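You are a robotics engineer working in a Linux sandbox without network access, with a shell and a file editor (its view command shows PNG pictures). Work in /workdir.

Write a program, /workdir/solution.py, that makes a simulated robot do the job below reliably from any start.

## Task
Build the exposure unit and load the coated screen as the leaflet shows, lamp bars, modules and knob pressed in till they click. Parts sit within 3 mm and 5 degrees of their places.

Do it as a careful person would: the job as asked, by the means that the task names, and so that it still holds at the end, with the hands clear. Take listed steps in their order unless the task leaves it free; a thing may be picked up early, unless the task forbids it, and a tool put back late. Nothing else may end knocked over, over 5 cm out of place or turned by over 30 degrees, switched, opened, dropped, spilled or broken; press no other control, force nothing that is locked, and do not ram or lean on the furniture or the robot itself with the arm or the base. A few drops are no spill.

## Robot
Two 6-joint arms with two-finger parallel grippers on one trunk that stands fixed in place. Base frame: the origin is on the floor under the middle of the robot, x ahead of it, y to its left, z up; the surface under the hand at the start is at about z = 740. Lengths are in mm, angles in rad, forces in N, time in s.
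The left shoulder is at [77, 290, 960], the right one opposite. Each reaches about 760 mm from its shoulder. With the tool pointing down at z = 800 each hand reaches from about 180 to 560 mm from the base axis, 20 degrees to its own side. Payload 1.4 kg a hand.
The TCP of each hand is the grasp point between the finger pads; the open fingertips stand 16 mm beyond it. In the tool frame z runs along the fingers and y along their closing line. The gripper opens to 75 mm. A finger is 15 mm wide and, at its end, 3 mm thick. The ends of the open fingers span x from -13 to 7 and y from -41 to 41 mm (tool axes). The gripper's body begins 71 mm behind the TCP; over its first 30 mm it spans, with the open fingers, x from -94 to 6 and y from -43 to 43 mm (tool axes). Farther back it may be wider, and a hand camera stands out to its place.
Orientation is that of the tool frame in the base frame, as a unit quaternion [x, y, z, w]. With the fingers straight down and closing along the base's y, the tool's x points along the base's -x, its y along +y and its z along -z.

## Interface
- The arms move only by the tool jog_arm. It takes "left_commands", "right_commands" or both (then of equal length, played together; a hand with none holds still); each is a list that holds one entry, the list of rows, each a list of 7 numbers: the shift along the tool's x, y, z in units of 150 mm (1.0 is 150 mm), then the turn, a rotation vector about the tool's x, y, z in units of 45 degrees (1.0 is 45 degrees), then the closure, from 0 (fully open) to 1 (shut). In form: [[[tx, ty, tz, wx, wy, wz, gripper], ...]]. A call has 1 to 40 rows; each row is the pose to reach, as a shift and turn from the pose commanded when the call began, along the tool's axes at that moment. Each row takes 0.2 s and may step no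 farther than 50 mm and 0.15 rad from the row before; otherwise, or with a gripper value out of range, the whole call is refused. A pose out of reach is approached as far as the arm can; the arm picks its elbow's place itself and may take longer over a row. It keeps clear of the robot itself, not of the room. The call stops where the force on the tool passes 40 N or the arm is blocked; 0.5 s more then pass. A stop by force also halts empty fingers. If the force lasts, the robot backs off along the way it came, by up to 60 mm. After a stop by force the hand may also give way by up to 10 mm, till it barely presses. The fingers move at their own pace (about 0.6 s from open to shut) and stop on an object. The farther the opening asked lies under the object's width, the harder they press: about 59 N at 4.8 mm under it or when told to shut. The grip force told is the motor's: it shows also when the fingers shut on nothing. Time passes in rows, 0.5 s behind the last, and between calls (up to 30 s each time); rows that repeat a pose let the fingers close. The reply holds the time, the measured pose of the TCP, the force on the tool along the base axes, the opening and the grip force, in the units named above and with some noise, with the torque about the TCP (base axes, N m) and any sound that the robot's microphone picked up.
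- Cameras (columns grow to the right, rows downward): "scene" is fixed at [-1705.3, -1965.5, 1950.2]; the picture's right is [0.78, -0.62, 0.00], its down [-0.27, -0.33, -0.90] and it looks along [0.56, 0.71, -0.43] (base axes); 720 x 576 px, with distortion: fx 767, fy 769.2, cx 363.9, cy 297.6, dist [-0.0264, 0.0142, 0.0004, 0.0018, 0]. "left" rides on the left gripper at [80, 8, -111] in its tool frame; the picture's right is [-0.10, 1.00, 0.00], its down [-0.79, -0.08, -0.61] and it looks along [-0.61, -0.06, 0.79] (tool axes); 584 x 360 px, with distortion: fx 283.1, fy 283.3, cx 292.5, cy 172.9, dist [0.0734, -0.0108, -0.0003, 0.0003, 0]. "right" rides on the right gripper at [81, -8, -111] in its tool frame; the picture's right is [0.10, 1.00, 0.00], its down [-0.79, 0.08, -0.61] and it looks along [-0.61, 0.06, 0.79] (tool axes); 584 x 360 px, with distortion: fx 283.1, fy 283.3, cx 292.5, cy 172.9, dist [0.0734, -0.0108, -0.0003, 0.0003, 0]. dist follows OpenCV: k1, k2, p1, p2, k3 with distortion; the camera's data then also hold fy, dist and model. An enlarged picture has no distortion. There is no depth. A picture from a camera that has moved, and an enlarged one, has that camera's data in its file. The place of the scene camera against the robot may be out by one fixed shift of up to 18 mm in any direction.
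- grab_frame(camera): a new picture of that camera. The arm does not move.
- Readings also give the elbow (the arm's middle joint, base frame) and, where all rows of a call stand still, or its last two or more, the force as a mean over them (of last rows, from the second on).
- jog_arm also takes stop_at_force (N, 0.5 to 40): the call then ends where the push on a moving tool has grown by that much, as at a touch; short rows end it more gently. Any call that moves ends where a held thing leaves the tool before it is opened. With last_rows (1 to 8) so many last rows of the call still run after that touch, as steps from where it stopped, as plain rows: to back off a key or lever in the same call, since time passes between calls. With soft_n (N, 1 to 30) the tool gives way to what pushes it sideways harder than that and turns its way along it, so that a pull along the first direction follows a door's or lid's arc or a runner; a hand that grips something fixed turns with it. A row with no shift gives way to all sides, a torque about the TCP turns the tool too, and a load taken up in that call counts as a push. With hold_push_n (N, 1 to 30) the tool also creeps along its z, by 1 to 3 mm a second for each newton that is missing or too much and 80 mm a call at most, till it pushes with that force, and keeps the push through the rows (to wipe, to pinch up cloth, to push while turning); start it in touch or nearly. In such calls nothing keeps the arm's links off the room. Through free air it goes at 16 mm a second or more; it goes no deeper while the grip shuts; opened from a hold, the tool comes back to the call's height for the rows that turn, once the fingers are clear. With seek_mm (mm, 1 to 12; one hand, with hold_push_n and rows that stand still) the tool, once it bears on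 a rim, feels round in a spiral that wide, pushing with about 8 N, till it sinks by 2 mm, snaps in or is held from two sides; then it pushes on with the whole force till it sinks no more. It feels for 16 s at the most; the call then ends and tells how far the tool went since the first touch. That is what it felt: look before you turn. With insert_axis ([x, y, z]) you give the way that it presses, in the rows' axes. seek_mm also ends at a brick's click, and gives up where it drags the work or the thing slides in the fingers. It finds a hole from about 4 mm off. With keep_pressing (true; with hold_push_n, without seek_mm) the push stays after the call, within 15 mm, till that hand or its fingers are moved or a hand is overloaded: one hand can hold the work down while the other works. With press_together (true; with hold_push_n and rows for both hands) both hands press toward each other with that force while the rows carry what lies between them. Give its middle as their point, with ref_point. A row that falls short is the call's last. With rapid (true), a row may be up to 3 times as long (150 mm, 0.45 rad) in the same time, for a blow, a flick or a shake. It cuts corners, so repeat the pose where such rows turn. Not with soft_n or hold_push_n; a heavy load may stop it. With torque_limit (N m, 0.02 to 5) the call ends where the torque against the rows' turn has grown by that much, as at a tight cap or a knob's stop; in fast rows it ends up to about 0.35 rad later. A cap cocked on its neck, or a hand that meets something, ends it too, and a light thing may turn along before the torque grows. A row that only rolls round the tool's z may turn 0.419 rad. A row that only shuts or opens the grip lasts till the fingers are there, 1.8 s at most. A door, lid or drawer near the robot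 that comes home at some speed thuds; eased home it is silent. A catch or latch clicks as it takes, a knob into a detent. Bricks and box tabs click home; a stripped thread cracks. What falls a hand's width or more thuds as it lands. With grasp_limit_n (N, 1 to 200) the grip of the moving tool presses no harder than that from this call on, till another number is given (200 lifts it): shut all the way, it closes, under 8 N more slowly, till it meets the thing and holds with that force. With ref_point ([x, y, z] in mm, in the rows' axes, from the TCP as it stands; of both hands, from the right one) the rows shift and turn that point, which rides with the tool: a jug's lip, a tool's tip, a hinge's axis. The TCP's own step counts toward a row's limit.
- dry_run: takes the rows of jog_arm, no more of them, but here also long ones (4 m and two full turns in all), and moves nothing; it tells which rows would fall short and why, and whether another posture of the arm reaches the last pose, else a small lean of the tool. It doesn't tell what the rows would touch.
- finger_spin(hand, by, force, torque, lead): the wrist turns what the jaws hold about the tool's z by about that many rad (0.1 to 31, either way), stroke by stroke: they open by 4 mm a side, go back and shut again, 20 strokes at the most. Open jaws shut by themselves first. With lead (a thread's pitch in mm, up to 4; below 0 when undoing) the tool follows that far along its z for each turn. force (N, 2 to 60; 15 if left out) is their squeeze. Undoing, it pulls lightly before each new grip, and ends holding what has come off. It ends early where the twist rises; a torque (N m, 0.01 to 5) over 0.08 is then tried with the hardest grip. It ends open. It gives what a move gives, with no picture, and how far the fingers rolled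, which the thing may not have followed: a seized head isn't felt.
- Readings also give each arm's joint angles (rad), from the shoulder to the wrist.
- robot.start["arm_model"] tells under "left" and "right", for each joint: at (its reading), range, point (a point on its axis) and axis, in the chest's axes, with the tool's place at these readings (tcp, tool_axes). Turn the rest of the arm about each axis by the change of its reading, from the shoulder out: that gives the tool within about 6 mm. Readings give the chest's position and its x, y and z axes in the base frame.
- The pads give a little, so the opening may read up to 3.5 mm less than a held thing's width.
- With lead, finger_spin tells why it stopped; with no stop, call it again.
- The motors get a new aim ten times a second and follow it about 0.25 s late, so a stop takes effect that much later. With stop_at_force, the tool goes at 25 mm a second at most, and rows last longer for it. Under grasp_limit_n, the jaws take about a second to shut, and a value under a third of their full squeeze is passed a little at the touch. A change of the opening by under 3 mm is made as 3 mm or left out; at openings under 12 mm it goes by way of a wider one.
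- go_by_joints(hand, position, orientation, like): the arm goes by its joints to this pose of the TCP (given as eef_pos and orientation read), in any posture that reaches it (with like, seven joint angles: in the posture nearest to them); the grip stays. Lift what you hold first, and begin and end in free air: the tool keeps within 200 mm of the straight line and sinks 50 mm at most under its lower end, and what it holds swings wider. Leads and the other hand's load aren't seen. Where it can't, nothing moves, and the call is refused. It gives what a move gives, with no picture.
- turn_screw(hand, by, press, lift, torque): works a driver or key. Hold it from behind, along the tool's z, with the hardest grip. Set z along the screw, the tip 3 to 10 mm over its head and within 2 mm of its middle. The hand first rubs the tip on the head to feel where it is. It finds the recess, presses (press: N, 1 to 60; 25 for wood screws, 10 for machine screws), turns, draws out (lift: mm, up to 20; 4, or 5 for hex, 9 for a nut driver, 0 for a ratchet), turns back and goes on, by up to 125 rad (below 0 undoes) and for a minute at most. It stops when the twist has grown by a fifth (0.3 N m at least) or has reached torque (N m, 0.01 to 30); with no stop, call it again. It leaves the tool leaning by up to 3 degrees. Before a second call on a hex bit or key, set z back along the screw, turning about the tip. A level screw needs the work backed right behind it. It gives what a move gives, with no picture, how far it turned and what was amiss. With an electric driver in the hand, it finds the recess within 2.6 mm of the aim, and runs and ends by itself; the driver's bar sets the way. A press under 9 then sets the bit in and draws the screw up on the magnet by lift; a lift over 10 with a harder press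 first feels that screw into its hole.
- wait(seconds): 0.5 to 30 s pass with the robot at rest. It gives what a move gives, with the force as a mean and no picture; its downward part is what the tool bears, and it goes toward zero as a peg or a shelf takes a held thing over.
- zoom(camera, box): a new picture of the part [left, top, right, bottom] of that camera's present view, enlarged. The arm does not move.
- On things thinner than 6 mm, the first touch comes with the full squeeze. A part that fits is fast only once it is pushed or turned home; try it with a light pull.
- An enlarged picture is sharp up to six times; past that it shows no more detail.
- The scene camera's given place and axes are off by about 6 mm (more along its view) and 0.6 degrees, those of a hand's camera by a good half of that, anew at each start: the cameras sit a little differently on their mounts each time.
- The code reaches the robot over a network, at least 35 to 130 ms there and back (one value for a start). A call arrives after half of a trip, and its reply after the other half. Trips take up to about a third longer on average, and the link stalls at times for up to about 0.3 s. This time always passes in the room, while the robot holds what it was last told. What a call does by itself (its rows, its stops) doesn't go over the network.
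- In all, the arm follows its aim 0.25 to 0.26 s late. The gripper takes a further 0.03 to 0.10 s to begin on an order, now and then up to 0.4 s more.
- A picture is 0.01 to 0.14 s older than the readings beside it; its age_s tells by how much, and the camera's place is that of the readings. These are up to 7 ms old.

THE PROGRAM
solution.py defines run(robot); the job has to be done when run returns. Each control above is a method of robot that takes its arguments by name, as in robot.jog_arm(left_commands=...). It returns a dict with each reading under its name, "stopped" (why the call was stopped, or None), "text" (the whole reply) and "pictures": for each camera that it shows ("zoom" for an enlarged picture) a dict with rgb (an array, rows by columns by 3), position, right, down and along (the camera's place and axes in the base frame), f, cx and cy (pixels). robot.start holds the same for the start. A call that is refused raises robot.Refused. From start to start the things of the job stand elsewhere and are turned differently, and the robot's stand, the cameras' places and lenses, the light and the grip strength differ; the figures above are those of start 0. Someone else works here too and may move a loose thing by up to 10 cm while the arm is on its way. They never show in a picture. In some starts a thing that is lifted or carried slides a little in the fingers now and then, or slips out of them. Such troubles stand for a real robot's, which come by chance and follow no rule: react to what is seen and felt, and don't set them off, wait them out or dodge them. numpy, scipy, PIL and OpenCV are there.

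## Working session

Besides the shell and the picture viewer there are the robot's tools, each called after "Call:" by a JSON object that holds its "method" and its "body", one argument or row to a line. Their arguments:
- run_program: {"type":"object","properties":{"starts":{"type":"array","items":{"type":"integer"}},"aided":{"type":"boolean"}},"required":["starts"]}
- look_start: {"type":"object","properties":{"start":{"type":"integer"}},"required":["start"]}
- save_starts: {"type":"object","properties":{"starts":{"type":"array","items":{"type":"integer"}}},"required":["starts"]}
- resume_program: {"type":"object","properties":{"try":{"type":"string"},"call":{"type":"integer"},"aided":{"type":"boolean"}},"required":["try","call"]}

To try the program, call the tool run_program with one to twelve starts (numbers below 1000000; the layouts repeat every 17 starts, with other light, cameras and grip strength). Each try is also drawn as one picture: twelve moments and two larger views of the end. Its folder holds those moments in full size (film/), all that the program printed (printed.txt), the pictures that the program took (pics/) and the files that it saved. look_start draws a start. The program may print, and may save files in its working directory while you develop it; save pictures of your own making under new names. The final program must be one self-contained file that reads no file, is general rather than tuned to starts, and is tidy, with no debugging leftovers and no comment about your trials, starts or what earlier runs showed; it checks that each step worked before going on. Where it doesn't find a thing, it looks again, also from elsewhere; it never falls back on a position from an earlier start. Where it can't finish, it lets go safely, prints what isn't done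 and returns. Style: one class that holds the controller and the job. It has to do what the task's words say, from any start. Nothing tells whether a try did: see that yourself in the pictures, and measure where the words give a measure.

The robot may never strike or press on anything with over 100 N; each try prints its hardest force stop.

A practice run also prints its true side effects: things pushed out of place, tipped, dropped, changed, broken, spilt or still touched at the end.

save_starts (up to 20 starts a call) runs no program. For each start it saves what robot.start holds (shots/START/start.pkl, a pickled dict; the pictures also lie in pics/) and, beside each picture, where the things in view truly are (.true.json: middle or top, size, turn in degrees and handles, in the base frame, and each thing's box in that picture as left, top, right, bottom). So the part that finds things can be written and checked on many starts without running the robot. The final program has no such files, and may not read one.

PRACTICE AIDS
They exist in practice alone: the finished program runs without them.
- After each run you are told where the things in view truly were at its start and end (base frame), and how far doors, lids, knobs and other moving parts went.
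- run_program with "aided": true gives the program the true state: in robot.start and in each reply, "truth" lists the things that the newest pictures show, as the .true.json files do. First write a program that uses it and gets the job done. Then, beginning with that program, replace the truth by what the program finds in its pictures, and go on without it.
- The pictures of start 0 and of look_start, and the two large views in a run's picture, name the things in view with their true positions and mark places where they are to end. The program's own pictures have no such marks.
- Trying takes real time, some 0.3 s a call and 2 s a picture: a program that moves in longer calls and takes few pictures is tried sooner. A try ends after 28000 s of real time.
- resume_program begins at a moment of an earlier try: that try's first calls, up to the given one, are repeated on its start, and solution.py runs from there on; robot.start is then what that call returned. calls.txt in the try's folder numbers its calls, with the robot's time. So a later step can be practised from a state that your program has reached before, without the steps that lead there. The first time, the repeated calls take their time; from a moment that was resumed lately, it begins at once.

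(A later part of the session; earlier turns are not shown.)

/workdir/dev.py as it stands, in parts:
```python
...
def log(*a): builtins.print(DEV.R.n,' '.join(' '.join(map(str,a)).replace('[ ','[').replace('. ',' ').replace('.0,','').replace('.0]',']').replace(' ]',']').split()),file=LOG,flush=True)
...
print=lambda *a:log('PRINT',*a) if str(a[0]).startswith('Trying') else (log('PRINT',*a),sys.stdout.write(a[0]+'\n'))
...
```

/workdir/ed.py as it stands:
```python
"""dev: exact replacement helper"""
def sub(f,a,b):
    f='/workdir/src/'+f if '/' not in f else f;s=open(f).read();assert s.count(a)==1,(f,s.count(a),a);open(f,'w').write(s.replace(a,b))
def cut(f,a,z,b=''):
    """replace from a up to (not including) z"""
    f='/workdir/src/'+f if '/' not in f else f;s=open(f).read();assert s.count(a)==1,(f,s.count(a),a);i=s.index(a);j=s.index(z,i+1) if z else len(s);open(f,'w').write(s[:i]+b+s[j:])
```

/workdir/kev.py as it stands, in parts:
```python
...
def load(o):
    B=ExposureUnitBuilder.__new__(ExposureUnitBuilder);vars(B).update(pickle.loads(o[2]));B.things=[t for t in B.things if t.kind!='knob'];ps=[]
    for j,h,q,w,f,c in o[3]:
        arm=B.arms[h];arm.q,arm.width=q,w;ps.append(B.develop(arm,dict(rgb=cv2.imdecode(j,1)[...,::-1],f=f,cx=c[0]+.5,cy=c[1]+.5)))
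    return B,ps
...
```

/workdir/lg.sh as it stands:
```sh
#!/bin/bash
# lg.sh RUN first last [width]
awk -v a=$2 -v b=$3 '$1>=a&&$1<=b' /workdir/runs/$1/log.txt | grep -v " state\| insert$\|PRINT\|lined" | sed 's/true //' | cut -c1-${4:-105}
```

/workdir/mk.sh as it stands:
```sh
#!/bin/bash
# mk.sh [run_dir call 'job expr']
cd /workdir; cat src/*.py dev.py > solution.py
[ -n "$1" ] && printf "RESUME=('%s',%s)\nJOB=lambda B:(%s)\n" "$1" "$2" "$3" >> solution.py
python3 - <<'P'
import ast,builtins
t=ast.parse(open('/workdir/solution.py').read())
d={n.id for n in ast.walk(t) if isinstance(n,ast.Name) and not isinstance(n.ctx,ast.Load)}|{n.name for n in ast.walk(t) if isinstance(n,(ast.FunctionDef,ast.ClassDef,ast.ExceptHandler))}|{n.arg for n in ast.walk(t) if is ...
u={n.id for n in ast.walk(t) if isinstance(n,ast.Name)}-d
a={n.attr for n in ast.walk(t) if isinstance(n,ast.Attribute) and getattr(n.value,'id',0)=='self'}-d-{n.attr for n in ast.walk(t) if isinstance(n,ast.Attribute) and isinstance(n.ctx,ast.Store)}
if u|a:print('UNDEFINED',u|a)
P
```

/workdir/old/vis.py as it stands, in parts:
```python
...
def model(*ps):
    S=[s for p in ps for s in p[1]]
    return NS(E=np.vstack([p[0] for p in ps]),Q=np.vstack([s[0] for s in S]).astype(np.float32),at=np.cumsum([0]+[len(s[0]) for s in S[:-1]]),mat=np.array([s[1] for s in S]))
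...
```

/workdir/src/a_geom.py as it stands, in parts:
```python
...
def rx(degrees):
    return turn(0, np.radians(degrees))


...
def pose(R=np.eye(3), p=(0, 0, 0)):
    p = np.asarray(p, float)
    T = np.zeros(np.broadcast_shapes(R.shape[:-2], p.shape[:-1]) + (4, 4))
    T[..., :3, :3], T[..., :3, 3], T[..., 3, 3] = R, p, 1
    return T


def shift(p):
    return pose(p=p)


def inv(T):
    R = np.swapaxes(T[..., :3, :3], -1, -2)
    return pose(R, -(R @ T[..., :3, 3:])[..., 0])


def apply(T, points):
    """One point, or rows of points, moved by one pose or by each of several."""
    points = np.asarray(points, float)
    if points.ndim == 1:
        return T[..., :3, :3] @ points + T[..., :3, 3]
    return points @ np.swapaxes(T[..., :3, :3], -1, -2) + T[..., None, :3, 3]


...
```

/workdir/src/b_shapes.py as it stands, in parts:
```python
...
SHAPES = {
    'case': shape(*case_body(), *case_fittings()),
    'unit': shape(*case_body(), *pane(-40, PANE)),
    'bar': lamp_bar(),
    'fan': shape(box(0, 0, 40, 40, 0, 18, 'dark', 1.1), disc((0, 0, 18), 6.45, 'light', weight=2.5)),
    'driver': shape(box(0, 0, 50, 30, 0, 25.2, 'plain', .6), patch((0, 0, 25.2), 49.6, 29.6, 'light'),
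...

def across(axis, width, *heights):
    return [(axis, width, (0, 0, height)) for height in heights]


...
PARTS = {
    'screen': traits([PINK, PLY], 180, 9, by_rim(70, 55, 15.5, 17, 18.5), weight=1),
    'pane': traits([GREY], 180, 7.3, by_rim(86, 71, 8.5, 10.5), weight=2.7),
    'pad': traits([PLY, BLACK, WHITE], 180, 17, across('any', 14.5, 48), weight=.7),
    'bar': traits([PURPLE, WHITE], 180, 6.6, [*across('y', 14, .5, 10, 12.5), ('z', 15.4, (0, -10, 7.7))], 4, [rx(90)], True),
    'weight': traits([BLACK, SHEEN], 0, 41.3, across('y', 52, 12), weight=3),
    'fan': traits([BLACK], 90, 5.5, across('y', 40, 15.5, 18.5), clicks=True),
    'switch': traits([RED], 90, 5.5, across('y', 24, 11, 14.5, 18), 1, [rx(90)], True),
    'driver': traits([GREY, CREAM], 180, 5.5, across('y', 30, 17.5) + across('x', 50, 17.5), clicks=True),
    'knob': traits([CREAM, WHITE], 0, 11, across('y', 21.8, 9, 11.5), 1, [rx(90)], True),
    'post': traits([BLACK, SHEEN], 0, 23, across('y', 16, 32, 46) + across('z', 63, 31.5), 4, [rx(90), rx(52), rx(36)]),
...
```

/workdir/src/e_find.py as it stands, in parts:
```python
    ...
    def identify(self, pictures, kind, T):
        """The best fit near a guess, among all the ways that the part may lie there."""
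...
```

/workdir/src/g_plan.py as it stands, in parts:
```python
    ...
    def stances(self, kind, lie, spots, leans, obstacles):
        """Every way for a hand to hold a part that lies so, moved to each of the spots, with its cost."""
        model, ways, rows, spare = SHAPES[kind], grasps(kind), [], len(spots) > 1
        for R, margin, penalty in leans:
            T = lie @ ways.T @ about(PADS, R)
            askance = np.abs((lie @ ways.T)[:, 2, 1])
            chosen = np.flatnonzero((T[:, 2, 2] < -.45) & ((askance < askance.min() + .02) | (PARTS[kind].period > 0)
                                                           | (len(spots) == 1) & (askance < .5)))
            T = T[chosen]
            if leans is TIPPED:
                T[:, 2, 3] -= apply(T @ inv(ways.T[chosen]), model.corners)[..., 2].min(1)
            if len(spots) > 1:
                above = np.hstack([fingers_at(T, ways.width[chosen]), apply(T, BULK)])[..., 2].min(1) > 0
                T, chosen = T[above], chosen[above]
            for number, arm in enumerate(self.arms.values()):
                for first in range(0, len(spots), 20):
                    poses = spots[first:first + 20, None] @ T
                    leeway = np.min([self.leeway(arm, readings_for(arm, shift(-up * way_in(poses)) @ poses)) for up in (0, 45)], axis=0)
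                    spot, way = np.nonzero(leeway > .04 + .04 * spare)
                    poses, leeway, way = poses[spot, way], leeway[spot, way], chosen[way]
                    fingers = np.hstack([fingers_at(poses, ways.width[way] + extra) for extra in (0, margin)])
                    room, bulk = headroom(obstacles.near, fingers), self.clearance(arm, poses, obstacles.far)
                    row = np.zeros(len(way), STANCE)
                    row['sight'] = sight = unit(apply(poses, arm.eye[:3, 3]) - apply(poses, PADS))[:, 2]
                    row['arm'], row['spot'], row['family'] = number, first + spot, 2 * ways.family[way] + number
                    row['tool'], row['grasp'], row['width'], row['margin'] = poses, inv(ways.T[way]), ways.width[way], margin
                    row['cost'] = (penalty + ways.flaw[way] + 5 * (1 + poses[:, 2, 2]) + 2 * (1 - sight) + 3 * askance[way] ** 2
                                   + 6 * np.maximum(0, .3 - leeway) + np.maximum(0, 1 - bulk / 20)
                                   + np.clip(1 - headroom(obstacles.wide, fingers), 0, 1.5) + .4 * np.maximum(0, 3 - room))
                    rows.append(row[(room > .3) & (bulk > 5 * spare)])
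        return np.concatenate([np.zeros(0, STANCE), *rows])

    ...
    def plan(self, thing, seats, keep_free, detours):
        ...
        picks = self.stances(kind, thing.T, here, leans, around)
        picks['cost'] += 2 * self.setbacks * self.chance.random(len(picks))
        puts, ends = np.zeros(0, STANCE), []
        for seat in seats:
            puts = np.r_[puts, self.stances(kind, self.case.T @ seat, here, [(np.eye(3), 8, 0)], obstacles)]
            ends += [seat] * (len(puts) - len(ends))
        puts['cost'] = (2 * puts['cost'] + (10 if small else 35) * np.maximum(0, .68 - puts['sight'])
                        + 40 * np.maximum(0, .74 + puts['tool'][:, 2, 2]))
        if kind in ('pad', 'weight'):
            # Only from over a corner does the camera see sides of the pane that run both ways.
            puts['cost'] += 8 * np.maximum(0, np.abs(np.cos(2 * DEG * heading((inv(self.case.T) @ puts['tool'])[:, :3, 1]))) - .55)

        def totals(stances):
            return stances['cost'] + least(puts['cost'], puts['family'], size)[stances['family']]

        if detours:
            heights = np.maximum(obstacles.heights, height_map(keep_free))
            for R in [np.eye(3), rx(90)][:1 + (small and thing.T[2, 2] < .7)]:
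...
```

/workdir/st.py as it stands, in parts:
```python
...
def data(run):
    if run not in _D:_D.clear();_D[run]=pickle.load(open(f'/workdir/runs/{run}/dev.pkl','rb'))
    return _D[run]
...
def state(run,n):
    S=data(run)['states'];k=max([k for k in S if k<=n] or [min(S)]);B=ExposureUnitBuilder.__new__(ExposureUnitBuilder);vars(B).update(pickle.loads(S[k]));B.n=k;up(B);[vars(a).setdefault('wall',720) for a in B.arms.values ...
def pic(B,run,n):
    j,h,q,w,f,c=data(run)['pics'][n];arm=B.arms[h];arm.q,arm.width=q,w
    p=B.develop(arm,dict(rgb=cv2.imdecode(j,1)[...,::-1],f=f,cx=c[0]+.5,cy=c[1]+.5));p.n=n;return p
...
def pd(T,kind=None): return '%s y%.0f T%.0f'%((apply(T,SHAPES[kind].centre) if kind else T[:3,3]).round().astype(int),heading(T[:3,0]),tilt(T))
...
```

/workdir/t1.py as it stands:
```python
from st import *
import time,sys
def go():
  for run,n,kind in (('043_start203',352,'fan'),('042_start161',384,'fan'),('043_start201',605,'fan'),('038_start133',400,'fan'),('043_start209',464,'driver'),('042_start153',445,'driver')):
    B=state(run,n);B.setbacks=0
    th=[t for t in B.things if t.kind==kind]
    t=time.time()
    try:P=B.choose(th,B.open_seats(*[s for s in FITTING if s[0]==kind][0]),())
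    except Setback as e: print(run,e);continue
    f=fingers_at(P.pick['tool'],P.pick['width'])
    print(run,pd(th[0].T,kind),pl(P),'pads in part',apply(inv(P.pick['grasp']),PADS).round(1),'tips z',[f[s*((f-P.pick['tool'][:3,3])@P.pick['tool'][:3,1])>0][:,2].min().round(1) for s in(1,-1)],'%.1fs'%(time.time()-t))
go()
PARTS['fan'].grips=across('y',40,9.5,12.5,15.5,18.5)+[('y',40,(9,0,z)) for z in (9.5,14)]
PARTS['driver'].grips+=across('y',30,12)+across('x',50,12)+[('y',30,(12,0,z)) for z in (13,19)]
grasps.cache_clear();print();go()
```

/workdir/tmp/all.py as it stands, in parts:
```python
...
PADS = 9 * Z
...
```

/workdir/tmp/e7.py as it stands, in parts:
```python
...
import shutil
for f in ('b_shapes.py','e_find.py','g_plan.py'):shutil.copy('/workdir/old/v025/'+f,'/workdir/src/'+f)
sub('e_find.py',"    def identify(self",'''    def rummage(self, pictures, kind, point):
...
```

```bash
cd /workdir; python3 - <<'P'
from ed import *
sub('g_plan.py','''            askance = np.abs((lie @ ways.T)[:, 2, 1])
''','''            askance = np.abs((lie @ ways.T)[:, 2, 1])
            # A finger that stands high on the part may miss it, the more so if the part leans and can drop.
            rise = np.abs(ways.T[:, 2, :3] @ (R[:, 1] - Y)) * ways.width / 2 + 5 * (.9 < lie[2, 2] < .995)
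            flaw = ways.flaw + 2 * np.maximum(0, apply(ways.T, PADS)[:, 2] + rise - model.size[2] - .5) * (kind == 'fan')
''')
sub('g_plan.py',"(penalty + ways.flaw[way] + 5","(penalty + flaw[way] + 5")
sub('./t1.py',"grasps.cache_clear();","")
sub('./t1.py',".min().round(1) for",".min().round(1).item() for")
P
python3 t1.py; grep -n "^def shape" -A22 src/b_shapes.py | grep -n "size"
```

```text
043_start203 [ 688 -420  755] y42 T10 fan 27.4 r@[ 684 -419  769] t38 ask13 m18 -> r@[ 380 -222  771] t45 ask0 m16 STAGE pads in part [ 0.   0.  15.5] tips z [757.7, 747.9] 0.7s
042_start161 [ 666 -372  759] y33 T0 fan 9.7 r@[ 661 -375  772] t37 ask0 m16 -> r@[ 424 -317  772] t37 ask0 m16 STAGE pads in part [ 0.   0.  15.5] tips z [756.3, 756.3] 0.7s
043_start201 [ 693 -371  756] y66 T10 fan 25.4 r@[ 688 -371  769] t44 ask6 m18 -> r@[ 369 -379  770] t52 ask0 m16 STAGE pads in part [ 0.   0.  15.5] tips z [751.4, 755.8] 0.6s
038_start133 [ 693 -370  756] y65 T10 weight 6.7 r@[ 621 -368  770] t29 ask0 m16 -> r@[ 413 -277  769] t30 ask0 m16 STAGE pads in part [-0.  0. 12.] tips z [754.2, 754.2] 1.3s
043_start209 [ 671 -145  763] y9 T19 driver 31.8 r@[ 666 -146  772] t41 ask3 m16 -> r@[460 110 789] t59 ask0 m8  pads in part [-0.   0.  17.5] tips z [756.9, 755.2] 0.4s
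042_start153 [ 642 -381  760] y31 T16 driver 10.7 r@[ 641 -379  771] t21 ask6 m18 -> r@[ 340 -155  774] t37 ask0 m16 STAGE pads in part [ 0.   0.  17.5] tips z [751.8, 757.8] 0.5s

043_start203 [ 688 -420  755] y42 T10 fan 21.8 r@[ 678 -412  769] t38 ask2 m18 -> r@[ 399 -329  769] t45 ask0 m16 STAGE pads in part [-9.  0. 14.] tips z [753.6, 751.8] 2.2s
042_start161 [ 666 -372  759] y33 T0 fan 10.7 r@[ 661 -375  769] t37 ask0 m16 -> r@[ 461 -330  769] t37 ask0 m16 STAGE pads in part [-0.   0.  12.5] tips z [753.3, 753.3] 1.9s
043_start201 [ 693 -371  756] y66 T10 fan 20.6 r@[ 687 -371  766] t44 ask6 m18 -> r@[ 369 -379  767] t52 ask0 m16 STAGE pads in part [ 0.   0.  12.5] tips z [748.4, 752.8] 2.1s
038_start133 [ 693 -370  756] y65 T10 weight 6.7 r@[ 621 -368  770] t29 ask0 m16 -> r@[ 413 -277  769] t30 ask0 m16 STAGE pads in part [-0.  0. 12.] tips z [754.2, 754.2] 2.7s
043_start209 [ 671 -145  763] y9 T19 driver 13.2 r@[ 654 -148  772] t34 ask3 m16 -> r@[386 -31 768] t52 ask0 m16 STAGE pads in part [12.  0. 13.] tips z [756.7, 755.1] 1.3s
042_start153 [ 642 -381  760] y31 T16 driver 10.6 r@[ 640 -377  766] t21 ask6 m18 -> r@[ 339 -311  768] t37 ask0 m16 STAGE pads in part [ 0.  0. 12.] tips z [746.5, 752.5] 1.5s
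8:103-                  centre=(corners.min(0) + corners.max(0)) / 2, size=np.ptp(corners, axis=0))
```

```bash
cd /workdir; python3 - <<'P'
from ed import *
sub('g_plan.py',"2 * np.maximum(0, apply(ways.T, PADS)[:, 2] + rise - model.size[2] - .5) * (kind == 'fan')","2 * np.clip(apply(ways.T, PADS)[:, 2] + rise - model.size[2] - .5, 0, rise)")
sub('g_plan.py','''        if kind in ('pad', 'weight'):
''','''        if PARTS[kind].clicks:
            # It is pressed in only by a grip over its middle.
            puts['cost'][norm(apply(inv(puts['grasp']), PADS)[:, :2], axis=1) > 1] = np.inf
        if kind in ('pad', 'weight'):
''')
sub('b_shapes.py','''def across(axis, width, *heights):
    return [(axis, width, (0, 0, height)) for height in heights]''','''def across(axis, width, *heights, along=0):
    return [(axis, width, (along, 0, height)) for height in heights]''')
sub('b_shapes.py',"across('y', 40, 15.5, 18.5), clicks","across('y', 40, 9.5, 12.5, 15.5, 18.5) + across('y', 40, 10, 14, along=8), clicks")
sub('b_shapes.py',"""across('y', 30, 17.5) + across('x', 50, 17.5), clicks=True),""","""
                     across('y', 30, 12, 17.5) + across('x', 50, 12, 17.5) + across('y', 30, 13, 19, along=12), clicks=True),""")
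sub('b_shapes.py',"180, 5.5, \n","180, 5.5,\n")
cut('./t1.py',"PARTS['fan'].grips",None)
P
python3 t1.py; ./mk.sh 043_start203 352 "B.install(FITTING[1:3])"
```

```text
043_start203 [ 688 -420  755] y42 T10 fan 21.8 r@[ 678 -413  768] t38 ask2 m18 -> r@[ 352 -212  769] t45 ask0 m16 STAGE pads in part [ 0.  8. 14.] tips z [753.4, 751.6] 2.3s
042_start161 [ 666 -372  759] y33 T0 fan 10.7 r@[ 661 -375  769] t37 ask0 m16 -> r@[ 461 -330  769] t37 ask0 m16 STAGE pads in part [-0.   0.  12.5] tips z [753.3, 753.3] 2.0s
043_start201 [ 693 -371  756] y66 T10 fan 20.6 r@[ 687 -371  766] t44 ask6 m18 -> r@[ 369 -379  767] t52 ask0 m16 STAGE pads in part [ 0.   0.  12.5] tips z [748.4, 752.8] 2.1s
038_start133 [ 693 -370  756] y65 T10 weight 6.7 r@[ 621 -368  770] t29 ask0 m16 -> r@[ 413 -277  769] t30 ask0 m16 STAGE pads in part [-0.  0. 12.] tips z [754.2, 754.2] 2.7s
043_start209 [ 671 -145  763] y9 T19 driver 13.2 r@[ 654 -148  772] t34 ask3 m16 -> r@[386 -31 768] t52 ask0 m16 STAGE pads in part [12.  0. 13.] tips z [756.7, 755.1] 1.3s
042_start153 [ 642 -381  760] y31 T16 driver 10.6 r@[ 640 -377  766] t21 ask6 m18 -> r@[ 339 -311  768] t37 ask0 m16 STAGE pads in part [ 0.  0. 12.] tips z [746.5, 752.5] 1.4s
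```

Call:
{"method": "resume_program", "body": {
  "try": "043_start203",
  "call": 352,
  "aided": true
}}

```text
start 203: the program ran to its end; ended at 826 s after 94 calls; force stops 0; side effects: none; picture: runs/044_start203/film.png
truly, at the start (base frame, mm): exposure unit case middle [542.0, 5.0, 759.0], turned -86.0 degrees; corner post middle [500.0, 268.0, 780.0], turned 70.0 degrees; corner post middle [419.0, 209.0, 780.0], turned -71.0 degrees; corner post middle [488.0, 229.0, 780.0], turned -56.0 degrees; corner post middle [542.0, 285.0, 780.0], turned 87.0 degrees; framed glass pane middle [615.0, 401.0, 755.0], turned -11.0 degrees; coated screen middle [398.0, 394.0, 758.0], turned 166.0 degrees; pressure pad middle [605.0, -235.0, 780.0], turned -89.0 degrees; ring weight middle [449.0, -384.0, 760.0], turned -53.0 degrees; lamp bar middle [520.0, -237.0, 757.0], turned -89.0 degrees; lamp bar middle [476.0, -238.0, 757.0], turned -89.0 degrees; lamp bar middle [432.0, -238.0, 757.0], turned -89.0 degrees; lamp bar middle [333.0, -210.0, 757.0], turned -130.0 degrees; lamp driver middle [561.0, -345.0, 764.0], turned 44.0 degrees; cooling fan middle [684.0, -422.0, 753.0], turned -49.0 degrees; switch module middle [579.0, -439.0, 752.0], turned 169.0 degrees
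truly, at the end (base frame, mm): exposure unit case middle [398.0, 8.0, 759.0], turned -86.0 degrees; corner post middle [500.0, 268.0, 780.0], turned 70.0 degrees; corner post middle [419.0, 209.0, 780.0], turned -71.0 degrees; corner post middle [488.0, 229.0, 780.0], turned -56.0 degrees; corner post middle [542.0, 285.0, 780.0], turned 87.0 degrees; framed glass pane middle [615.0, 401.0, 755.0], turned -11.0 degrees; coated screen middle [398.0, 394.0, 758.0], turned 166.0 degrees; pressure pad middle [605.0, -235.0, 780.0], turned -89.0 degrees; ring weight middle [449.0, -384.0, 760.0], turned -53.0 degrees; lamp bar middle [377.0, 47.0, 760.0], turned -86.0 degrees; lamp bar middle [342.0, 44.0, 760.0], turned -86.0 degrees; lamp bar middle [449.0, 52.0, 760.0], turned -86.0 degrees; lamp bar middle [413.0, 49.0, 760.0], turned -86.0 degrees; lamp driver middle [473.0, -87.0, 781.0], turned 94.0 degrees; cooling fan middle [417.0, -90.0, 775.0], turned 4.0 degrees; switch module middle [579.0, -439.0, 752.0], turned 169.0 degrees
```

```bash
cd /workdir; grep "plan\|shut\|PRINT\|snap\|inspect\|grasp" runs/044_*/log.txt | cut -c1-140
```

```text
352 plan fan 21.8 r@[678 -413 768] tilt38 ask2 m18 -> r@[352 -212 769] tilt45 ask0 m16 STAGE
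362 shut w 39.3 want 40.0 at [675.2 -411.4 768.2] truth true [686 -420 749] y-22 T0
363 grasp1 0.73 n45 [5.3 -2.2 -4 1.2 1.3 -1.3]
378 inspect fan 0.98 [378.4 -229.9 758.7] y45.4 T0.0 true [373 -230 758] y-45 T0
378 plan fan 1.5 r@[379 -229 774] tilt7 ask0 m16 -> r@[420 -89 791] tilt7 ask0 m8
386 shut w 39.1 want 40.0 at [378.1 -227.8 773.4] truth true [373 -229 758] y-44 T0
387 grasp1 1.00 n91 [-0.2 0 -0.1 -0.1 -0.7 0.1]
409 >> ['heard: snap']
413 plan driver 3.0 r@[565 -344 775] tilt15 ask0 m16 -> r@[476 -87 793] tilt14 ask0 m8
420 shut w 29.3 want 30.0 at [564.3 -345.3 774] truth true [561 -344 764] y44 T0
421 grasp1 1.00 n82 [-0.6 0 0.2 0.1 0.1 -0]
442 >> ['heard: snap']
```

```bash
cd /workdir; grep -n "inspect post" runs/043_start201/log.txt | head -8 | cut -c1-130; python3 show.py 043_start201 350-355 3 0.7; sed -n '/def views/,/^    def [a-z_]*(self, p/p' src/d_core.py | head -40; sed -n '/def identify/,$p' src/e_find.py
```

```text
17:166 inspect post 0.95 [351.7 278.7 780.6] y112.5 T0.1 true [356 274 780] y-17 T0
18:172 inspect post 0.90 [472.7 152.4 770.7] y14.2 T50.9 true [475 147 771] y147 T51
19:179 inspect post 0.00 [407.2 -77.3 757] y-0.5 T83.1 true [475 147 771] y147 T51
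20:185 inspect post 0.48 [584.7 -24.2 768.1] y-177.3 T87.6 true [588 147 770] y-169 T48
21:192 inspect post 0.49 [584 115.8 765.8] y-178.9 T90.2 true [588 147 770] y-169 T48
22:199 inspect post 0.35 [397.8 -109.4 771.3] y178.3 T74.3 true [475 147 771] y147 T51
23:206 inspect post 0.44 [404.3 114.2 754.4] y-1.3 T82.6 true [475 147 771] y147 T51
24:213 inspect post 0.31 [398.4 -145.5 774.4] y-0.1 T91.8 true [475 147 771] y147 T51
    def identify(self, pictures, kind, T):
        """The best fit near a guess, among all the ways that the part may lie there."""
        model, ground = SHAPES[kind], self.ground()
        region = apply(T, model.centre)[:2] + np.array([[-25], [25]])
        fits = [self.judge(pictures, kind, T, ground), *(found for found in self.search(pictures, kind, region)
                                                         if norm(difference(found.T, T, model.centre)[:2]) < 30)]
        T = max(fits, key=lambda found: found.merit).T
        if norm(model.size) < 75:
            middle = apply(T, model.centre)
            fits += [self.judge(pictures, kind, shift(middle - apply(rest, model.centre)) @ rest, ground)
                     for rest in rests(kind, 9)[::3]]
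        for _ in range(2):
            T = max(fits, key=lambda found: found.merit).T
            guesses = [T @ over for over in turnovers(model)]
            guesses += [nudged(T, step, model.centre) for step in self.chance.normal(0, [2] * 3 + [6 / norm(model.size)] * 3, (5, 6))]
            fits += [self.judge(pictures, kind, guess, ground, (2, 1.4, 1, .7, .5, .4)) for guess in guesses]
        return self.laid_flat(pictures, kind, max(fits, key=lambda found: found.merit), ground)

    def laid_flat(self, pictures, kind, found, ground):
        """Takes the small tilt out of a fit that has level ground under it."""
        model, axis = SHAPES[kind], found.T[:3, np.abs(found.T[2, :3]).argmax()]
        if not PARTS[kind].period and abs(found.T[2, 2]) < .5:
            axis = unit(Z - found.T[2, 2] * found.T[:3, 2])
        middle, tilt = apply(found.T, model.centre), np.cross(axis * np.sign(axis[2]), Z)
        level = ground.heights[map_index(apply(found.T, model.edges['point']))].max()
        if found.matches and norm(tilt) < .3 and ground.low[map_index(middle)] > level - 1:
            T = about(middle, rotation(tilt)) @ found.T
            T[2, 3] += level - apply(T, model.corners)[:, 2].min()
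            flat = fit(self.views(pictures, kind, T), model, T, stiffness(5, 5, .7, .1, .1, 10), slack=1)
            if flat.merit > .8 * found.merit:
                found.T = flat.T
        found.T = shift(np.clip(-headroom(ground.low, apply(found.T, model.edges['point'])), 0, 4) * Z) @ found.T
        return found
```

View /workdir/m.png

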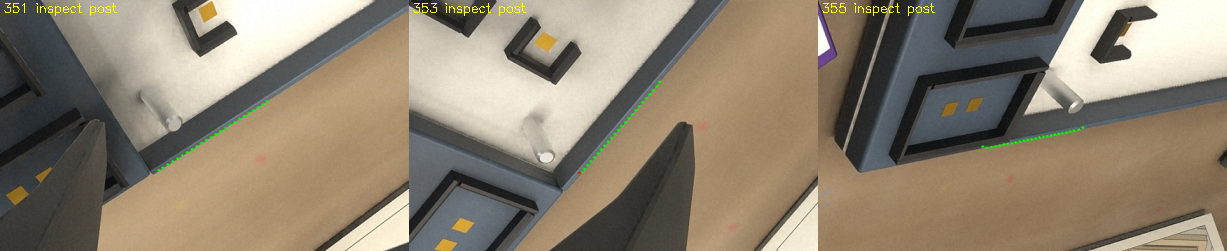

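```bash
cd /workdir; sed -n '/def judge/,/def identify/p' src/e_find.py; sed -n '/^def fit(/,/^def [a-eg-z]/p' src/c_vision.py; grep -n "inspect post" runs/043_start201/log.txt | sed -n 9,16p | cut -c1-130
```

```text
    def judge(self, pictures, kind, T, ground, blurs=(6, 4, 2.5, 1.5, .8, .4)):
        """Fits a loose part from a guess; the merit drops unless it has the part's colours and rests on the ground."""
        model = SHAPES[kind]
        found = fit(self.views(pictures, kind, T), model, T, stiffness(10, 10, 3, 8, 8, 15), blurs, slack=1.2)
        placed = apply(found.T, model.edges['point'])
        if not found.matches or headroom(ground.low, placed) < -7 or headroom(ground.high, placed) > 7:
            found.score, found.merit = 0, -1e3
            return found
        pixels = np.vstack([match.picture.image[cv2.erode(silhouette(match.picture, model, found.T), None)
                                                > match.picture.mask][::5] for match in found.matches])
        found.colour = coloured(pixels, pictures[0].arm.mat_colour, PARTS[kind].colours).sum() / (len(pixels) + 1)
        doubt = max(0, .6 - found.colour) + .015 * (1 - found.T[2, 2]) + .2 * (kind in ('bar', 'switch') and found.T[2, 2] < -.7)
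        found.score, found.merit = found.score * (1 - doubt), found.merit - .5 * doubt * found.sought
        return found

    def ground(self):
        """What a loose part may rest on; what seems to lie on the leaflet is printed there."""
        heights = self.surface(*(fixture for fixture in self.fixtures if fixture.kind == 'pegs'))
        heights[height_map([(SHAPES['leaflet'], fixture.T) for fixture in self.fixtures if fixture.kind == 'leaflet']) > TABLE] += 300
        return Record(heights=heights, low=-widened(-heights, 4), high=widened(heights, 4))

    def masked(self, picture, things):
        return picture.mask + sum(silhouette(picture, SHAPES[thing.kind], self.place_of(thing)) for thing in things)

    def search(self, pictures, kind, region):
        """Fits of a kind of part anywhere in a region, the likeliest first and none on top of another."""
        model, part, ground = SHAPES[kind], PARTS[kind], self.ground()
        cell, points = 3.5 if model.size[1] > 80 else 2, model.edges['point']
        guesses = []
        for picture in pictures:
            mask = self.masked(picture, self.things)
            for score, T in scan(picture, mask, model, rests(kind, cell), region, cell, part.colours)[:2 + 2 * part.count]:
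                ray = picture.T[:3, 3] - apply(T, model.centre)
                raised = shift(np.arange(-6, 100, 3)[:, None] * ray / ray[2]) @ T
                guesses.append((score, raised[np.argmax(headroom(ground.heights, apply(raised, points)) > -4)]))
        guesses.sort(key=lambda guess: -guess[0])
        fits = [self.judge(pictures, kind, T, ground) for _, T in guesses[:8 + 8 * part.count]]
        kept = []
        for found in sorted(fits, key=lambda found: -found.merit):
            if found.score > .4 and all(norm(difference(found.T, other.T, model.centre)[:3]) > 22 for other in kept):
                kept.append(found)
        return kept

    def rummage(self, pictures, kind, point):
        """Fits a part that may lean in any way near a point, from random guesses that are bred and sifted."""
        model, ground, fits = SHAPES[kind], self.ground(), []
        known = [thing for thing in self.things + self.fixtures if thing.kind != 'mat']
        pictures = [Record(**{**vars(picture), 'mask': cv2.dilate(self.masked(picture, known), np.ones((9, 9)))})
                    for picture in pictures]
        turns = Rotation.random(200, self.chance).as_matrix()
        guesses = pose(turns, self.chance.normal(point, 35, (200, 3)) - turns @ model.centre)
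        for scatter in np.outer(np.linspace(1, 0, 6), np.repeat([norm(model.size) / 10, .4], 3)):
            fits += [self.judge(pictures, kind, shift(-headroom(ground.heights, apply(T, model.edges['point'])) * Z) @ T,
                                ground, (12, 9, 6, 4, 2, 1)) for T in guesses]
            fits = sorted(fits, key=lambda found: -found.merit)[:5]
            guesses = [nudged(found.T, self.chance.normal(0, scatter), model.centre) for found in fits * 10]
        return fits[0]

    def identify(self, pictures, kind, T):
def fit(views, model, T, prior, blurs=(3, 2, 1.2, .7, .4), expected=None, slack=.01):
    """Pulls a model onto the edges in views: (picture, things that may hide it, T's frame in the camera's).

    prior is the information that holds T to expected, blurs are the shrinking capture ranges in mm, and slack
    is how far each camera may be from its given place."""
    expected = T if expected is None else expected
    result = Record(T=T, information=np.zeros((6, 6)), score=0.0, share=0.0, sought=0.0, merit=-1.0, matches=[])
    slips = np.zeros((len(views), 3))
    for blur in blurs:
        matches = []
        for (picture, hiders, A), slip in zip(views, slips):
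            scale = picture.focal / max(apply(A @ T, model.centre)[2], 100)
            width = max(blur * scale, 1.1)
            match = edge_candidates(picture, hiders, model, shift(slip) @ A @ T, int(2.5 * width) + 1)
            if match:
                match.picture, match.A, match.slip, match.width = picture, A, slip, width
                match.variance = (.2 + (.2 * scale) ** 2 + (width / 4) ** 2) * (1 + match.weight.sum() / 50)
                matches.append(match)
        if not matches:
            return result
        for _ in range(3):
            H, g = np.eye(6 + 2 * len(matches)) / slack ** 2, np.zeros(6 + 2 * len(matches))
            H[:6, :6], g[:6] = prior, prior @ difference(expected, T, model.centre)
            g[6:] = -np.concatenate([match.slip[:2] for match in matches]) / slack ** 2
            for k, match in enumerate(matches):
                rows, (own_H, own_g) = np.r_[:6, 6 + 2 * k, 7 + 2 * k], pull_of(match, T, model.centre)
                H[np.ix_(rows, rows)] += own_H
                g[rows] += own_g
            step = np.linalg.solve(H, g)
            T = nudged(T, step[:6], model.centre)
            for match, change in zip(matches, step[6:].reshape(-1, 2)):
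                match.slip[:2] += change
        sought = sum(match.weight.sum() for match in matches)
        result = Record(T=T, information=np.linalg.inv(np.linalg.inv(H)[:6, :6]), matches=matches,
                        score=sum(match.weight @ np.clip(match.crisp / .25, 0, 1) for match in matches) / sought,
                        merit=sum(match.weight @ match.crisp for match in matches) - .25 * sought, sought=sought,
                        share=sum(match.share for match in matches))
    return result


def coloured(image, reference, colours):
30:269 inspect post 0.85 [599.9 -23.7 749.9] y-1.7 T86.1 true [588 147 770] y-169 T48
31:276 inspect post 0.95 [690.8 259.4 771.5] y114.0 T0.1 true [690 251 771] y101 T0
43:346 inspect post 0.98 [386.3 244 780.6] y16.1 T0.2 true [390 240 780] y-83 T0
48:355 inspect post 0.97 [600.2 -25.7 748.9] y2.4 T92.2 true [588 147 770] y-169 T48
53:365 inspect post 0.97 [600.2 -26 749.4] y-2.5 T86.3 true [588 147 770] y-169 T48
58:376 inspect post 0.53 [593.9 -30.6 756.9] y-6.3 T82.9 true [588 147 770] y-169 T48
59:391 inspect post 0.92 [585.9 155.3 771.9] y18.0 T47.9 true [588 147 770] y-169 T48
68:416 inspect post 0.94 [438.3 280.7 757] y164.9 T90.0 true [441 276 757] y-16 T90
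```

```bash
cd /workdir; grep -n "share" src/c_vision.py src/d_core.py src/e_find.py | cut -c1-200; python3 - <<'P'
import glob,re,pickle,collections,numpy as np
out=collections.defaultdict(list)
for d in sorted(glob.glob('runs/038_*')+glob.glob('runs/04[23]_*')):
    S=[s for s in pickle.load(open(d+'/dev.pkl','rb'))['shots'] if s[1].startswith('inspect')]
    for l in open(d+'/log.txt'):
        m=re.match(r'(\d+) inspect (\w+) ([\d.]+) \[([^\]]*)\].*T([\d.]+) true \[([^\]]*)\]',l)
        if m and float(m[3])>.65:
            n=[len(s[3]) for s in S if s[0]==int(m[1])]
            e=np.linalg.norm(np.array(m[4].split(),float)-np.array(m[6].split(),float))
            out[m[2]].append((sum(n),n,float(m[3]),int(e),d[14:],int(m[1])))
for k,v in out.items():
    v.sort();print(k,len(v),'median',v[len(v)//2][0],'low',v[:5 if k=='post' else 2],'FALSE',[x for x in v if x[3]>25][:6])
P
```

```text
src/c_vision.py:50:    return Record(points=points, pixels=pixels, across=across, index=index, weight=edges['weight'], share=free.mean(),
src/c_vision.py:76:    result = Record(T=T, information=np.zeros((6, 6)), score=0.0, share=0.0, sought=0.0, merit=-1.0, matches=[])
src/c_vision.py:106:                        share=sum(match.share for match in matches))
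src/c_vision.py:254:    """Tool poses in a part's frame; those that differ only by the part's symmetry share a family."""
src/d_core.py:109:            return [found] * bool(found.score > (.62 if seated else .75) and found.share > (.12 if seated else .28))
screen 40 median 733 low [(576, [221, 187, 168], 0.94, 12, '209', 926), (603, [222, 181, 200], 0.94, 2, '157', 66)] FALSE []
pane 43 median 845 low [(631, [206, 258, 167], 0.98, 6, '202', 739), (749, [280, 238, 231], 0.94, 7, '175', 1007)] FALSE []
pad 63 median 464 low [(377, [159, 111, 107], 0.93, 4, '154', 80), (378, [160, 111, 107], 0.94, 4, '120', 79)] FALSE []
bar 212 median 766 low [(288, [93, 87, 108], 0.96, 2, '137', 85), (327, [106, 120, 101], 0.97, 7, '175', 537)] FALSE []
weight 58 median 286 low [(250, [84, 89, 77], 0.94, 9, '157', 109), (256, [86, 81, 89], 0.94, 11, '151', 1012)] FALSE []
fan 54 median 282 low [(262, [94, 94, 74], 0.93, 7, '133', 116), (262, [94, 94, 74], 0.94, 8, '157', 115)] FALSE []
switch 42 median 231 low [(173, [57, 56, 60], 0.97, 5, '135', 121), (174, [59, 68, 47], 0.95, 8, '200', 121)] FALSE []
driver 44 median 707 low [(595, [177, 206, 212], 0.91, 6, '158', 127), (596, [183, 212, 201], 0.91, 7, '141', 333)] FALSE []
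post 204 median 241 low [(52, [25, 27], 0.97, 174, '201', 365), (63, [13, 50], 0.66, 33, '141', 2280), (75, [24, 25, 26], 0.97, 174, '201', 355), (98, [39, 34, 25], 0.85, 172, '201', 269), (131, [49, 46, 36], 0.83, 249, '141', 971)] FALSE [(52, [25, 27], 0.97, 174, '201', 365), (63, [13, 50], 0.66, 33, '141', 2280), (75, [24, 25, 26], 0.97, 174, '201', 355), (98, [39, 34, 25], 0.85, 172, '201', 269), (131, [49, 46, 36], 0.83, 249, '141', 971), (132, [44, 48, 40], 0.8, 127, '124', 1944)]
knob 2 median 227 low [(212, [80, 55, 77], 0.92, 2, '131', 516), (227, [80, 92, 55], 0.95, 3, '131', 294)] FALSE []
```

```bash
cd /workdir; python3 - <<'P'
from ed import *
sub('e_find.py','''found.T[2, 2] < -.7)
''','''found.T[2, 2] < -.7)
        if kind == 'post':
            # A dark wall of the case passes for a post that is mostly hidden behind it.
            doubt += max(0, .65 - found.share / len(found.matches))
''')
P
cat > t2.py <<'P'
from st import *
import re,glob,os
def redo(run,n,kind='post'):
    B=state(run,n);B.things=[t for t in B.things if t.kind!=kind]
    l=[l for l in open(f'runs/{run}/log.txt') if l.startswith(f'{n} inspect')][0]
    m=re.match(r'\d+ inspect \w+ ([\d.]+) \[([^\]]*)\]',l);p=np.array(m[2].split(),float)
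    ps=[pic(B,run,s[2]) for s in data(run)['shots'] if s[0]==n and s[1].startswith('inspect')]
    f=B.identify(ps,kind,shift(p)@pose(rx(90))@shift(-SHAPES[kind].centre))
    print(run,l.strip()[:100],'=> %.2f share %.2f'%(f.score,f.share/max(1,len(f.matches))),pd(f.T,kind))
for a in(('043_start201',269),('043_start201',355),('043_start201',391),('043_start201',172)):redo(*a)
for run in('042_start159','042_start162','043_start204'):
    for l in open(f'runs/{run}/log.txt'):
        if re.match(r'\d+ inspect post 0.[789].*T[3-9]\d\.',l) and int(l.split()[0])<260:redo(run,int(l.split()[0]))
P
python3 t2.py
```

```text
043_start201 269 inspect post 0.85 [599.9 -23.7 749.9] y-1.7 T86.1 true [588 147 770] y-169 T48 => 0.65 share 0.41 [599 -20 750] y-4 T84
043_start201 355 inspect post 0.97 [600.2 -25.7 748.9] y2.4 T92.2 true [588 147 770] y-169 T48 => 0.64 share 0.34 [597 -34 755] y2 T92
043_start201 391 inspect post 0.92 [585.9 155.3 771.9] y18.0 T47.9 true [588 147 770] y-169 T48 => 0.92 share 1.00 [586 155 771] y-1 T48
043_start201 172 inspect post 0.90 [472.7 152.4 770.7] y14.2 T50.9 true [475 147 771] y147 T51 => 0.90 share 0.97 [473 152 771] y6 T51
042_start159 146 inspect post 0.89 [566.2 139.8 769] y22.2 T52.2 true [561 147 770] y-128 T52 => 0.90 share 1.00 [566 140 769] y12 T52
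042_start159 152 inspect post 0.81 [521.7 140.2 770.1] y-1.6 T36.6 true [517 146 770] y-13 T37 => 0.82 share 1.00 [522 140 770] y28 T36
042_start162 164 inspect post 0.85 [402.3 347.3 765.9] y12.0 T51.5 true [409 344 767] y-125 T51 => 0.86 share 1.00 [402 347 766] y6 T52
042_start162 242 inspect post 0.84 [401.6 349.6 765.9] y1.1 T51.4 true [409 344 767] y-125 T51 => 0.83 share 1.00 [402 350 766] y-0 T51
043_start204 158 inspect post 0.97 [297 185.1 748] y8.8 T90.0 true [298 181 748] y-171 T90 => 0.92 share 1.00 [297 185 748] y9 T90
043_start204 164 inspect post 0.85 [509.7 199 766] y2.8 T51.2 true [509 194 767] y175 T51 => 0.86 share 1.00 [510 199 766] y2 T51
043_start204 187 inspect post 0.97 [471 309.4 757] y89.8 T90.0 true [470 304 757] y-90 T90 => 0.97 share 0.96 [471 309 757] y90 T90
```

```bash
cd /workdir; sed -i 's/max(0, .65 - found.share/max(0, .8 - found.share/' src/e_find.py; ./lg.sh 043_start209 735 752 150; for r in 206 209 211 207; do echo == $r; n=$(grep -m1 "plan screen" runs/043_start$r/log.txt | cut -d' ' -f1); e=$(grep -m1 "PRINT.*screen does" runs/043_start$r/log.txt | cut -d' ' -f1); ./lg.sh 043_start$r $n $((e+9)) 130 | grep -v "correct\|shut w\|case \[\|find_again" | head -32; done
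```

```text
735 see 0.93 [0 0.1 16.4 -0.2 0.2 0.3] [470 169 800] y-17 T0
743 refit post 0.92 n147 [-0.4 0.1 -1 0.3 -0.6 5.5]
743 check post [-0.2 -0 0] [0.2 -0.8] 0.92
743 move_case [388.5 216.5 740] y-88.3 T0.0 -> [492.4 215.4 740] y-88.3 T0.0
745 case [389.5 214.5 740] y-88.7 T0.0 [399 213 759] y-89 T0
749 refit case 0.93 n371 [-2.8 3.6 -1.9 0 0.3 0.1]
749 correct [-14.9 12.5 -25.2 2.5 2.8 -0.3]
750 >> ['stopped in row 7 (left hand): the force on the tool passed its limit at 40 N (the readings are from after the stop); the commanded pose is no
750 SETBACK in correct the left arm was stopped (stopped in row 7 (left hand): the force on the tool passed its limit at 40 N (the readings are from a
== 206
895 check pane [-1 -0.3 0] [-1 0.3] 0.97
895 plan screen 1.0 l@[465 469 777] tilt7 ask0 m16 -> l@[400 174 838] tilt7 ask0 m8
898 refit screen 0.94 n179 [-0.5 0.1 -0.7 0.1 -0.1 0.1]
903 grasp1 0.97 n130 [-0.4 -0 -0 0.1 0.1 0.5]
903 picked screen w 13.2 sag [0.3 0.4 -1.3 0.1 0 0]
910 see 0.98 [-0.8 -1.6 23.5 0.3 0.1 -0.1] [466 141 842] y-91 T0
912 see 0.99 [0.2 0.4 14.8 0.1 -0.1 -0.1] [467 143 833] y-91 T0
914 see 0.99 [-0.1 0 13.7 -0.1 -0.2 -0] [466 142 832] y-91 T0
916 see 1.00 [0.4 0.3 1.9 -0.1 -0.3 -0.1] [467 143 820] y-91 T1
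917 see 1.00 [0.3 0.4 1.6 -0.1 -0.3 -0] [467 143 820] y-91 T1
920 see 0.99 [0.5 0.4 1.1 0.1 -0.3 0.1] [467 143 820] y-90 T0
932 refit case 0.91 n210 [-4.5 0.5 3.8 0.4 1.1 -0]
932 refit case 0.99 n155 [-0.7 3.8 2.8 -0.2 -0.4 -0]
932 refit pane 0.99 n105 [2.4 2.2 4 0 0.4 -0.1]
932 stack screen [0.3 1.5 0] [-0 1.3] 0.87
943 grasp1 1.00 n134 [0.2 -0.2 0 -0 0 0]
943 picked screen w 13.0 sag [-0.3 1.2 0 0.1 -0 0]
944 see 0.96 [2 0.1 0.6 0.3 0.4 -0.3] [467 143 819] y-91 T0
949 see 0.98 [5.9 -0.1 6.2 0.5 -1 0.2] [470 142 826] y-91 T2
961 refit case 0.95 n153 [-2.6 0.7 3.8 -0.1 0.7 -0.3]
961 refit case 0.80 n187 [-3.9 0.1 0.8 -0.4 0.5 -0.8]
961 refit screen 0.95 n958 [3.4 -0.2 4.6 -0.2 -4.4 0.5]
961 SETBACK in check_seated the screen does not sit in its place
969 inspect screen 0.94 [455.9 140.2 824.3] y-90.7 T3.6 [468 143 824] y-90 T4
969 plan screen 2.0 l@[400 175 839] tilt7 ask3 m16 -> l@[398 177 838] tilt7 ask0 m8
== 209
847 check pane [-0.6 0.2 0] [-1 -1.] 0.93
847 plan screen 1.0 l@[301 578 778] tilt7 ask0 m16 -> l@[442 225 838] tilt7 ask0 m8
850 refit screen 0.95 n167 [-1 -0.4 -0.3 0.2 0 0.4]
855 grasp1 0.95 n120 [-0.5 0.1 -0.1 0.3 -0.1 0.4]
855 picked screen w 12.9 sag [-1.1 -0.6 -1.5 -0.1 0.1 0.2]
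861 see 1.00 [1.8 -1.5 25.2 -0.8 -0 -0.1] [507 253 844] y-90 T1
863 see 1.00 [0.5 1.2 13.7 0.1 -0.5 -0] [506 255 832] y-90 T1
865 see 1.00 [1.1 1 11.9 0.1 0.2 0.2] [506 255 831] y-89 T0
867 see 0.98 [-2 0.3 12.1 0.1 0.2 -0] [503 254 831] y-89 T0
869 see 0.99 [0.6 -0.7 14.7 -0 -0.2 -0] [506 253 833] y-89 T0
871 see 1.00 [1.3 -0.7 0.9 -0.1 -0.1 0.1] [506 253 819] y-89 T0
872 see 1.00 [1.2 -0.7 0.9 -0.1 -0 0.1] [506 253 819] y-89 T0
875 see 0.98 [1.4 -0.5 1 -0 -0.3 -0] [506 253 819] y-89 T0
880 see 0.99 [-0.7 0.2 0.9 0.1 -0.2 -0.2] [504 254 819] y-90 T0
892 stack screen [-0.2 -1.8 0] [-1 -2.] 0.93
900 grasp1 0.98 n117 [-0.2 -0.4 -0 0.2 0.8 0.5]
900 picked screen w 12.9 sag [-0 1.5 -0.7 0.1 0.1 0.1]
901 see 0.99 [-1.2 -0.6 -0.4 -1 0.1 -0.3] [504 254 819] y-90 T0
906 see 0.99 [5.7 -0.8 4.7 -1.3 -1.6 -0.5] [511 254 826] y-90 T3
918 refit case 0.85 n188 [-4.8 -0.4 6.5 -0.6 1.2 -0.1]
918 refit screen 0.91 n826 [2.1 0.2 4.8 0.4 -4.2 -0.9]
918 SETBACK in check_seated the screen does not sit in its place
926 inspect screen 0.94 [497 260.1 826.8] y90.3 T3.5 [507 254 824] y-90 T4
926 plan screen 1.7 l@[551 294 848] tilt8 ask3 m16 -> l@[444 225 838] tilt7 ask0 m8
== 211
971 check pane [-0.8 -0.5 0] [-2 -0.5] 0.91
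971 plan screen 1.0 l@[358 539 777] tilt7 ask0 m16 -> l@[436 195 838] tilt7 ask0 m8
974 refit screen 0.98 n173 [-0.7 0.8 0.2 0.1 -0.4 0]
979 grasp1 0.97 n122 [0.9 -0 0.1 0.1 -0.1 0.3]
979 picked screen w 12.9 sag [-1.4 -0.6 -0.9 -0.2 0 0.1]
985 see 1.00 [0.3 -0.5 27 -0.4 -0.2 0.1] [490 234 846] y-88 T0
987 see 1.00 [-0.4 0.3 13 0 -0.1 -0] [489 235 832] y-88 T0
989 see 1.00 [0.3 0.5 0.9 0.2 -0.1 0.1] [490 235 820] y-88 T0
990 see 1.00 [0.3 0.5 0.9 0.2 -0.1 0.1] [490 235 820] y-88 T0
993 see 1.00 [0.4 0.2 -0.1 -0 -0.1 0.1] [490 235 819] y-88 T0
1005 refit case 0.92 n130 [-4.3 -0.2 -0.4 0.1 0.6 0.2]
1005 stack screen [-0.9 1.2 0] [-1 -0.6] 0.97
1014 grasp1 0.98 n123 [-0.4 -0.2 -0.1 -0.1 0.2 0.4]
1014 picked screen w 12.9 sag [-1.2 0.9 0.9 -0 0.2 0.2]
1015 see 0.98 [2 0.4 0.1 -0.6 0.5 -0.3] [490 235 819] y-88 T0
1020 see 1.00 [2.1 0.1 0.6 -0.7 0.1 -0.3] [490 235 819] y-88 T0
1025 see 0.99 [-0.5 0.3 0.4 -0.7 0.4 -0.3] [488 235 819] y-88 T0
1037 refit case 0.84 n183 [-4.2 1 3.4 -0.2 0.9 0]
1037 refit case 0.99 n190 [-2.9 -0.9 0.7 -0.2 0.1 -0.3]
1037 stack screen [-0.6 -1.5 0] [-1.1 -1.6] 0.97
1046 grasp1 0.97 n104 [0.3 0.3 0 0.4 0.5 0.6]
1046 picked screen w 12.9 sag [-1.6 1 0.7 0.1 -0 0]
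1047 see 1.00 [-2.1 0.2 0.2 -0.8 0.1 -0.5] [487 235 819] y-88 T0
1052 see 0.98 [4.5 -1.3 7.2 -1.1 -1.2 -0.7] [494 234 826] y-88 T1
1064 refit case 0.78 n209 [-3 2.5 0.3 0.1 0.6 0.1]
1064 refit pane 0.89 n183 [2.8 -0.6 -3.8 -0.1 1.2 -0.3]
1064 refit screen 0.87 n1174 [3.1 -0.9 5.7 0 -4.7 -0.8]
1064 SETBACK in check_seated the screen does not sit in its place
1072 inspect screen 0.97 [492.1 229 824.9] y91.0 T4.1 [492 234 824] y-89 T4
1072 plan screen 1.6 l@[546 196 847] tilt8 ask4 m16 -> l@[434 262 838] tilt7 ask0 m8
== 207
719 check pane [1.3 1 0] [1.9 0.3] 0.93
719 plan screen 1.0 l@[468 359 777] tilt7 ask0 m16 -> l@[409 129 838] tilt7 ask0 m8
723 refit screen 0.98 n176 [0.1 -0 -0.1 0.1 -0.1 -0]
728 grasp1 0.98 n135 [-0.4 0 -0 -0 0.1 0.2]
728 picked screen w 13.0 sag [0.4 0.9 -1.5 -0 0.1 0.2]
734 grasp1 0.96 n136 [0.2 -0.4 -1.1 0.6 2.8 -0]
738 grasp3 0.93 n136 [0.3 -0.3 -1 0.6 2.7 0.1]
741 see 0.98 [1.8 1.1 22.4 3.2 0.3 0.5] [459 94 841] y87 T3
743 see 0.85 [-1.7 -1.5 14.1 -0.5 -0.2 -0.7] [456 92 832] y86 T1
745 see 0.86 [-0.9 0.1 13.6 -0.5 0 -0.2] [457 94 832] y86 T1
747 see 0.84 [-0.6 0.1 12.3 -0 0.1 0] [457 94 830] y87 T0
749 see 0.91 [1.5 1.9 1.4 -0 0.1 0.2] [459 94 820] y87 T0
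750 see 0.90 [1.5 2 1.4 -0 0.1 0.2] [459 94 820] y87 T0
753 see 0.90 [1.5 2 1.4 -0 -0 0.2] [459 94 820] y87 T0
758 see 0.88 [-0 -3.1 4.7 -0.4 -0.2 0.1] [458 90 824] y87 T3
759 bear 1 [1.2 -2.5 5.3 -0.4 -0.4 0.1] [458 90 824] y87 T3 F [-1 0 0]
762 grasp1 0.97 n133 [0.8 -0.3 -1.5 0.8 -3.1 0.2]
766 grasp3 0.97 n134 [0.5 -0 -0.7 0.6 -3.1 0.1]
769 see 0.83 [1.4 -1.4 16.7 -3.1 0.6 0.2] [459 92 834] y87 T3
771 see 0.95 [-0.3 0.2 11.4 0.2 0.2 -0.2] [457 93 829] y86 T1
773 see 0.98 [0.7 -1.1 14.2 0 -0.2 -0.2] [458 92 832] y86 T1
775 see 0.98 [-0.6 -0.5 12.6 0.3 0.2 0] [457 92 831] y87 T1
777 see 0.98 [-0.7 0.6 3.1 -0.1 0.1 0.2] [457 93 821] y87 T1
778 see 0.98 [-0.7 0.6 3.1 -0.1 0.2 0.2] [457 93 821] y87 T1
781 see 0.95 [-0.3 1.6 2.6 -0 -0.3 0.1] [457 94 820] y87 T1
786 see 0.98 [1.3 -0.2 3.1 0.1 -0.3 0.2] [459 93 821] y87 T1
787 bear 1 [1.6 -0.4 3.6 0.1 -0.4 0.2] [459 93 821] y87 T1 F [-4 3 0]
791 see 0.98 [0.6 -0.8 12.9 0.3 -0.1 -0.1] [458 92 831] y86 T1
793 see 0.97 [0.6 -0.3 14 -0.1 -0.2 0.1] [458 93 832] y87 T2
795 see 0.98 [-0.1 -1.3 13.6 -0.1 0 -0.1] [458 92 832] y86 T1
797 see 0.97 [-0.4 -0.3 3.2 -0.3 0 0.2] [457 93 821] y87 T1
798 see 0.97 [-0.4 -0.3 3.2 -0.3 0 0.1] [457 93 821] y87 T1
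```

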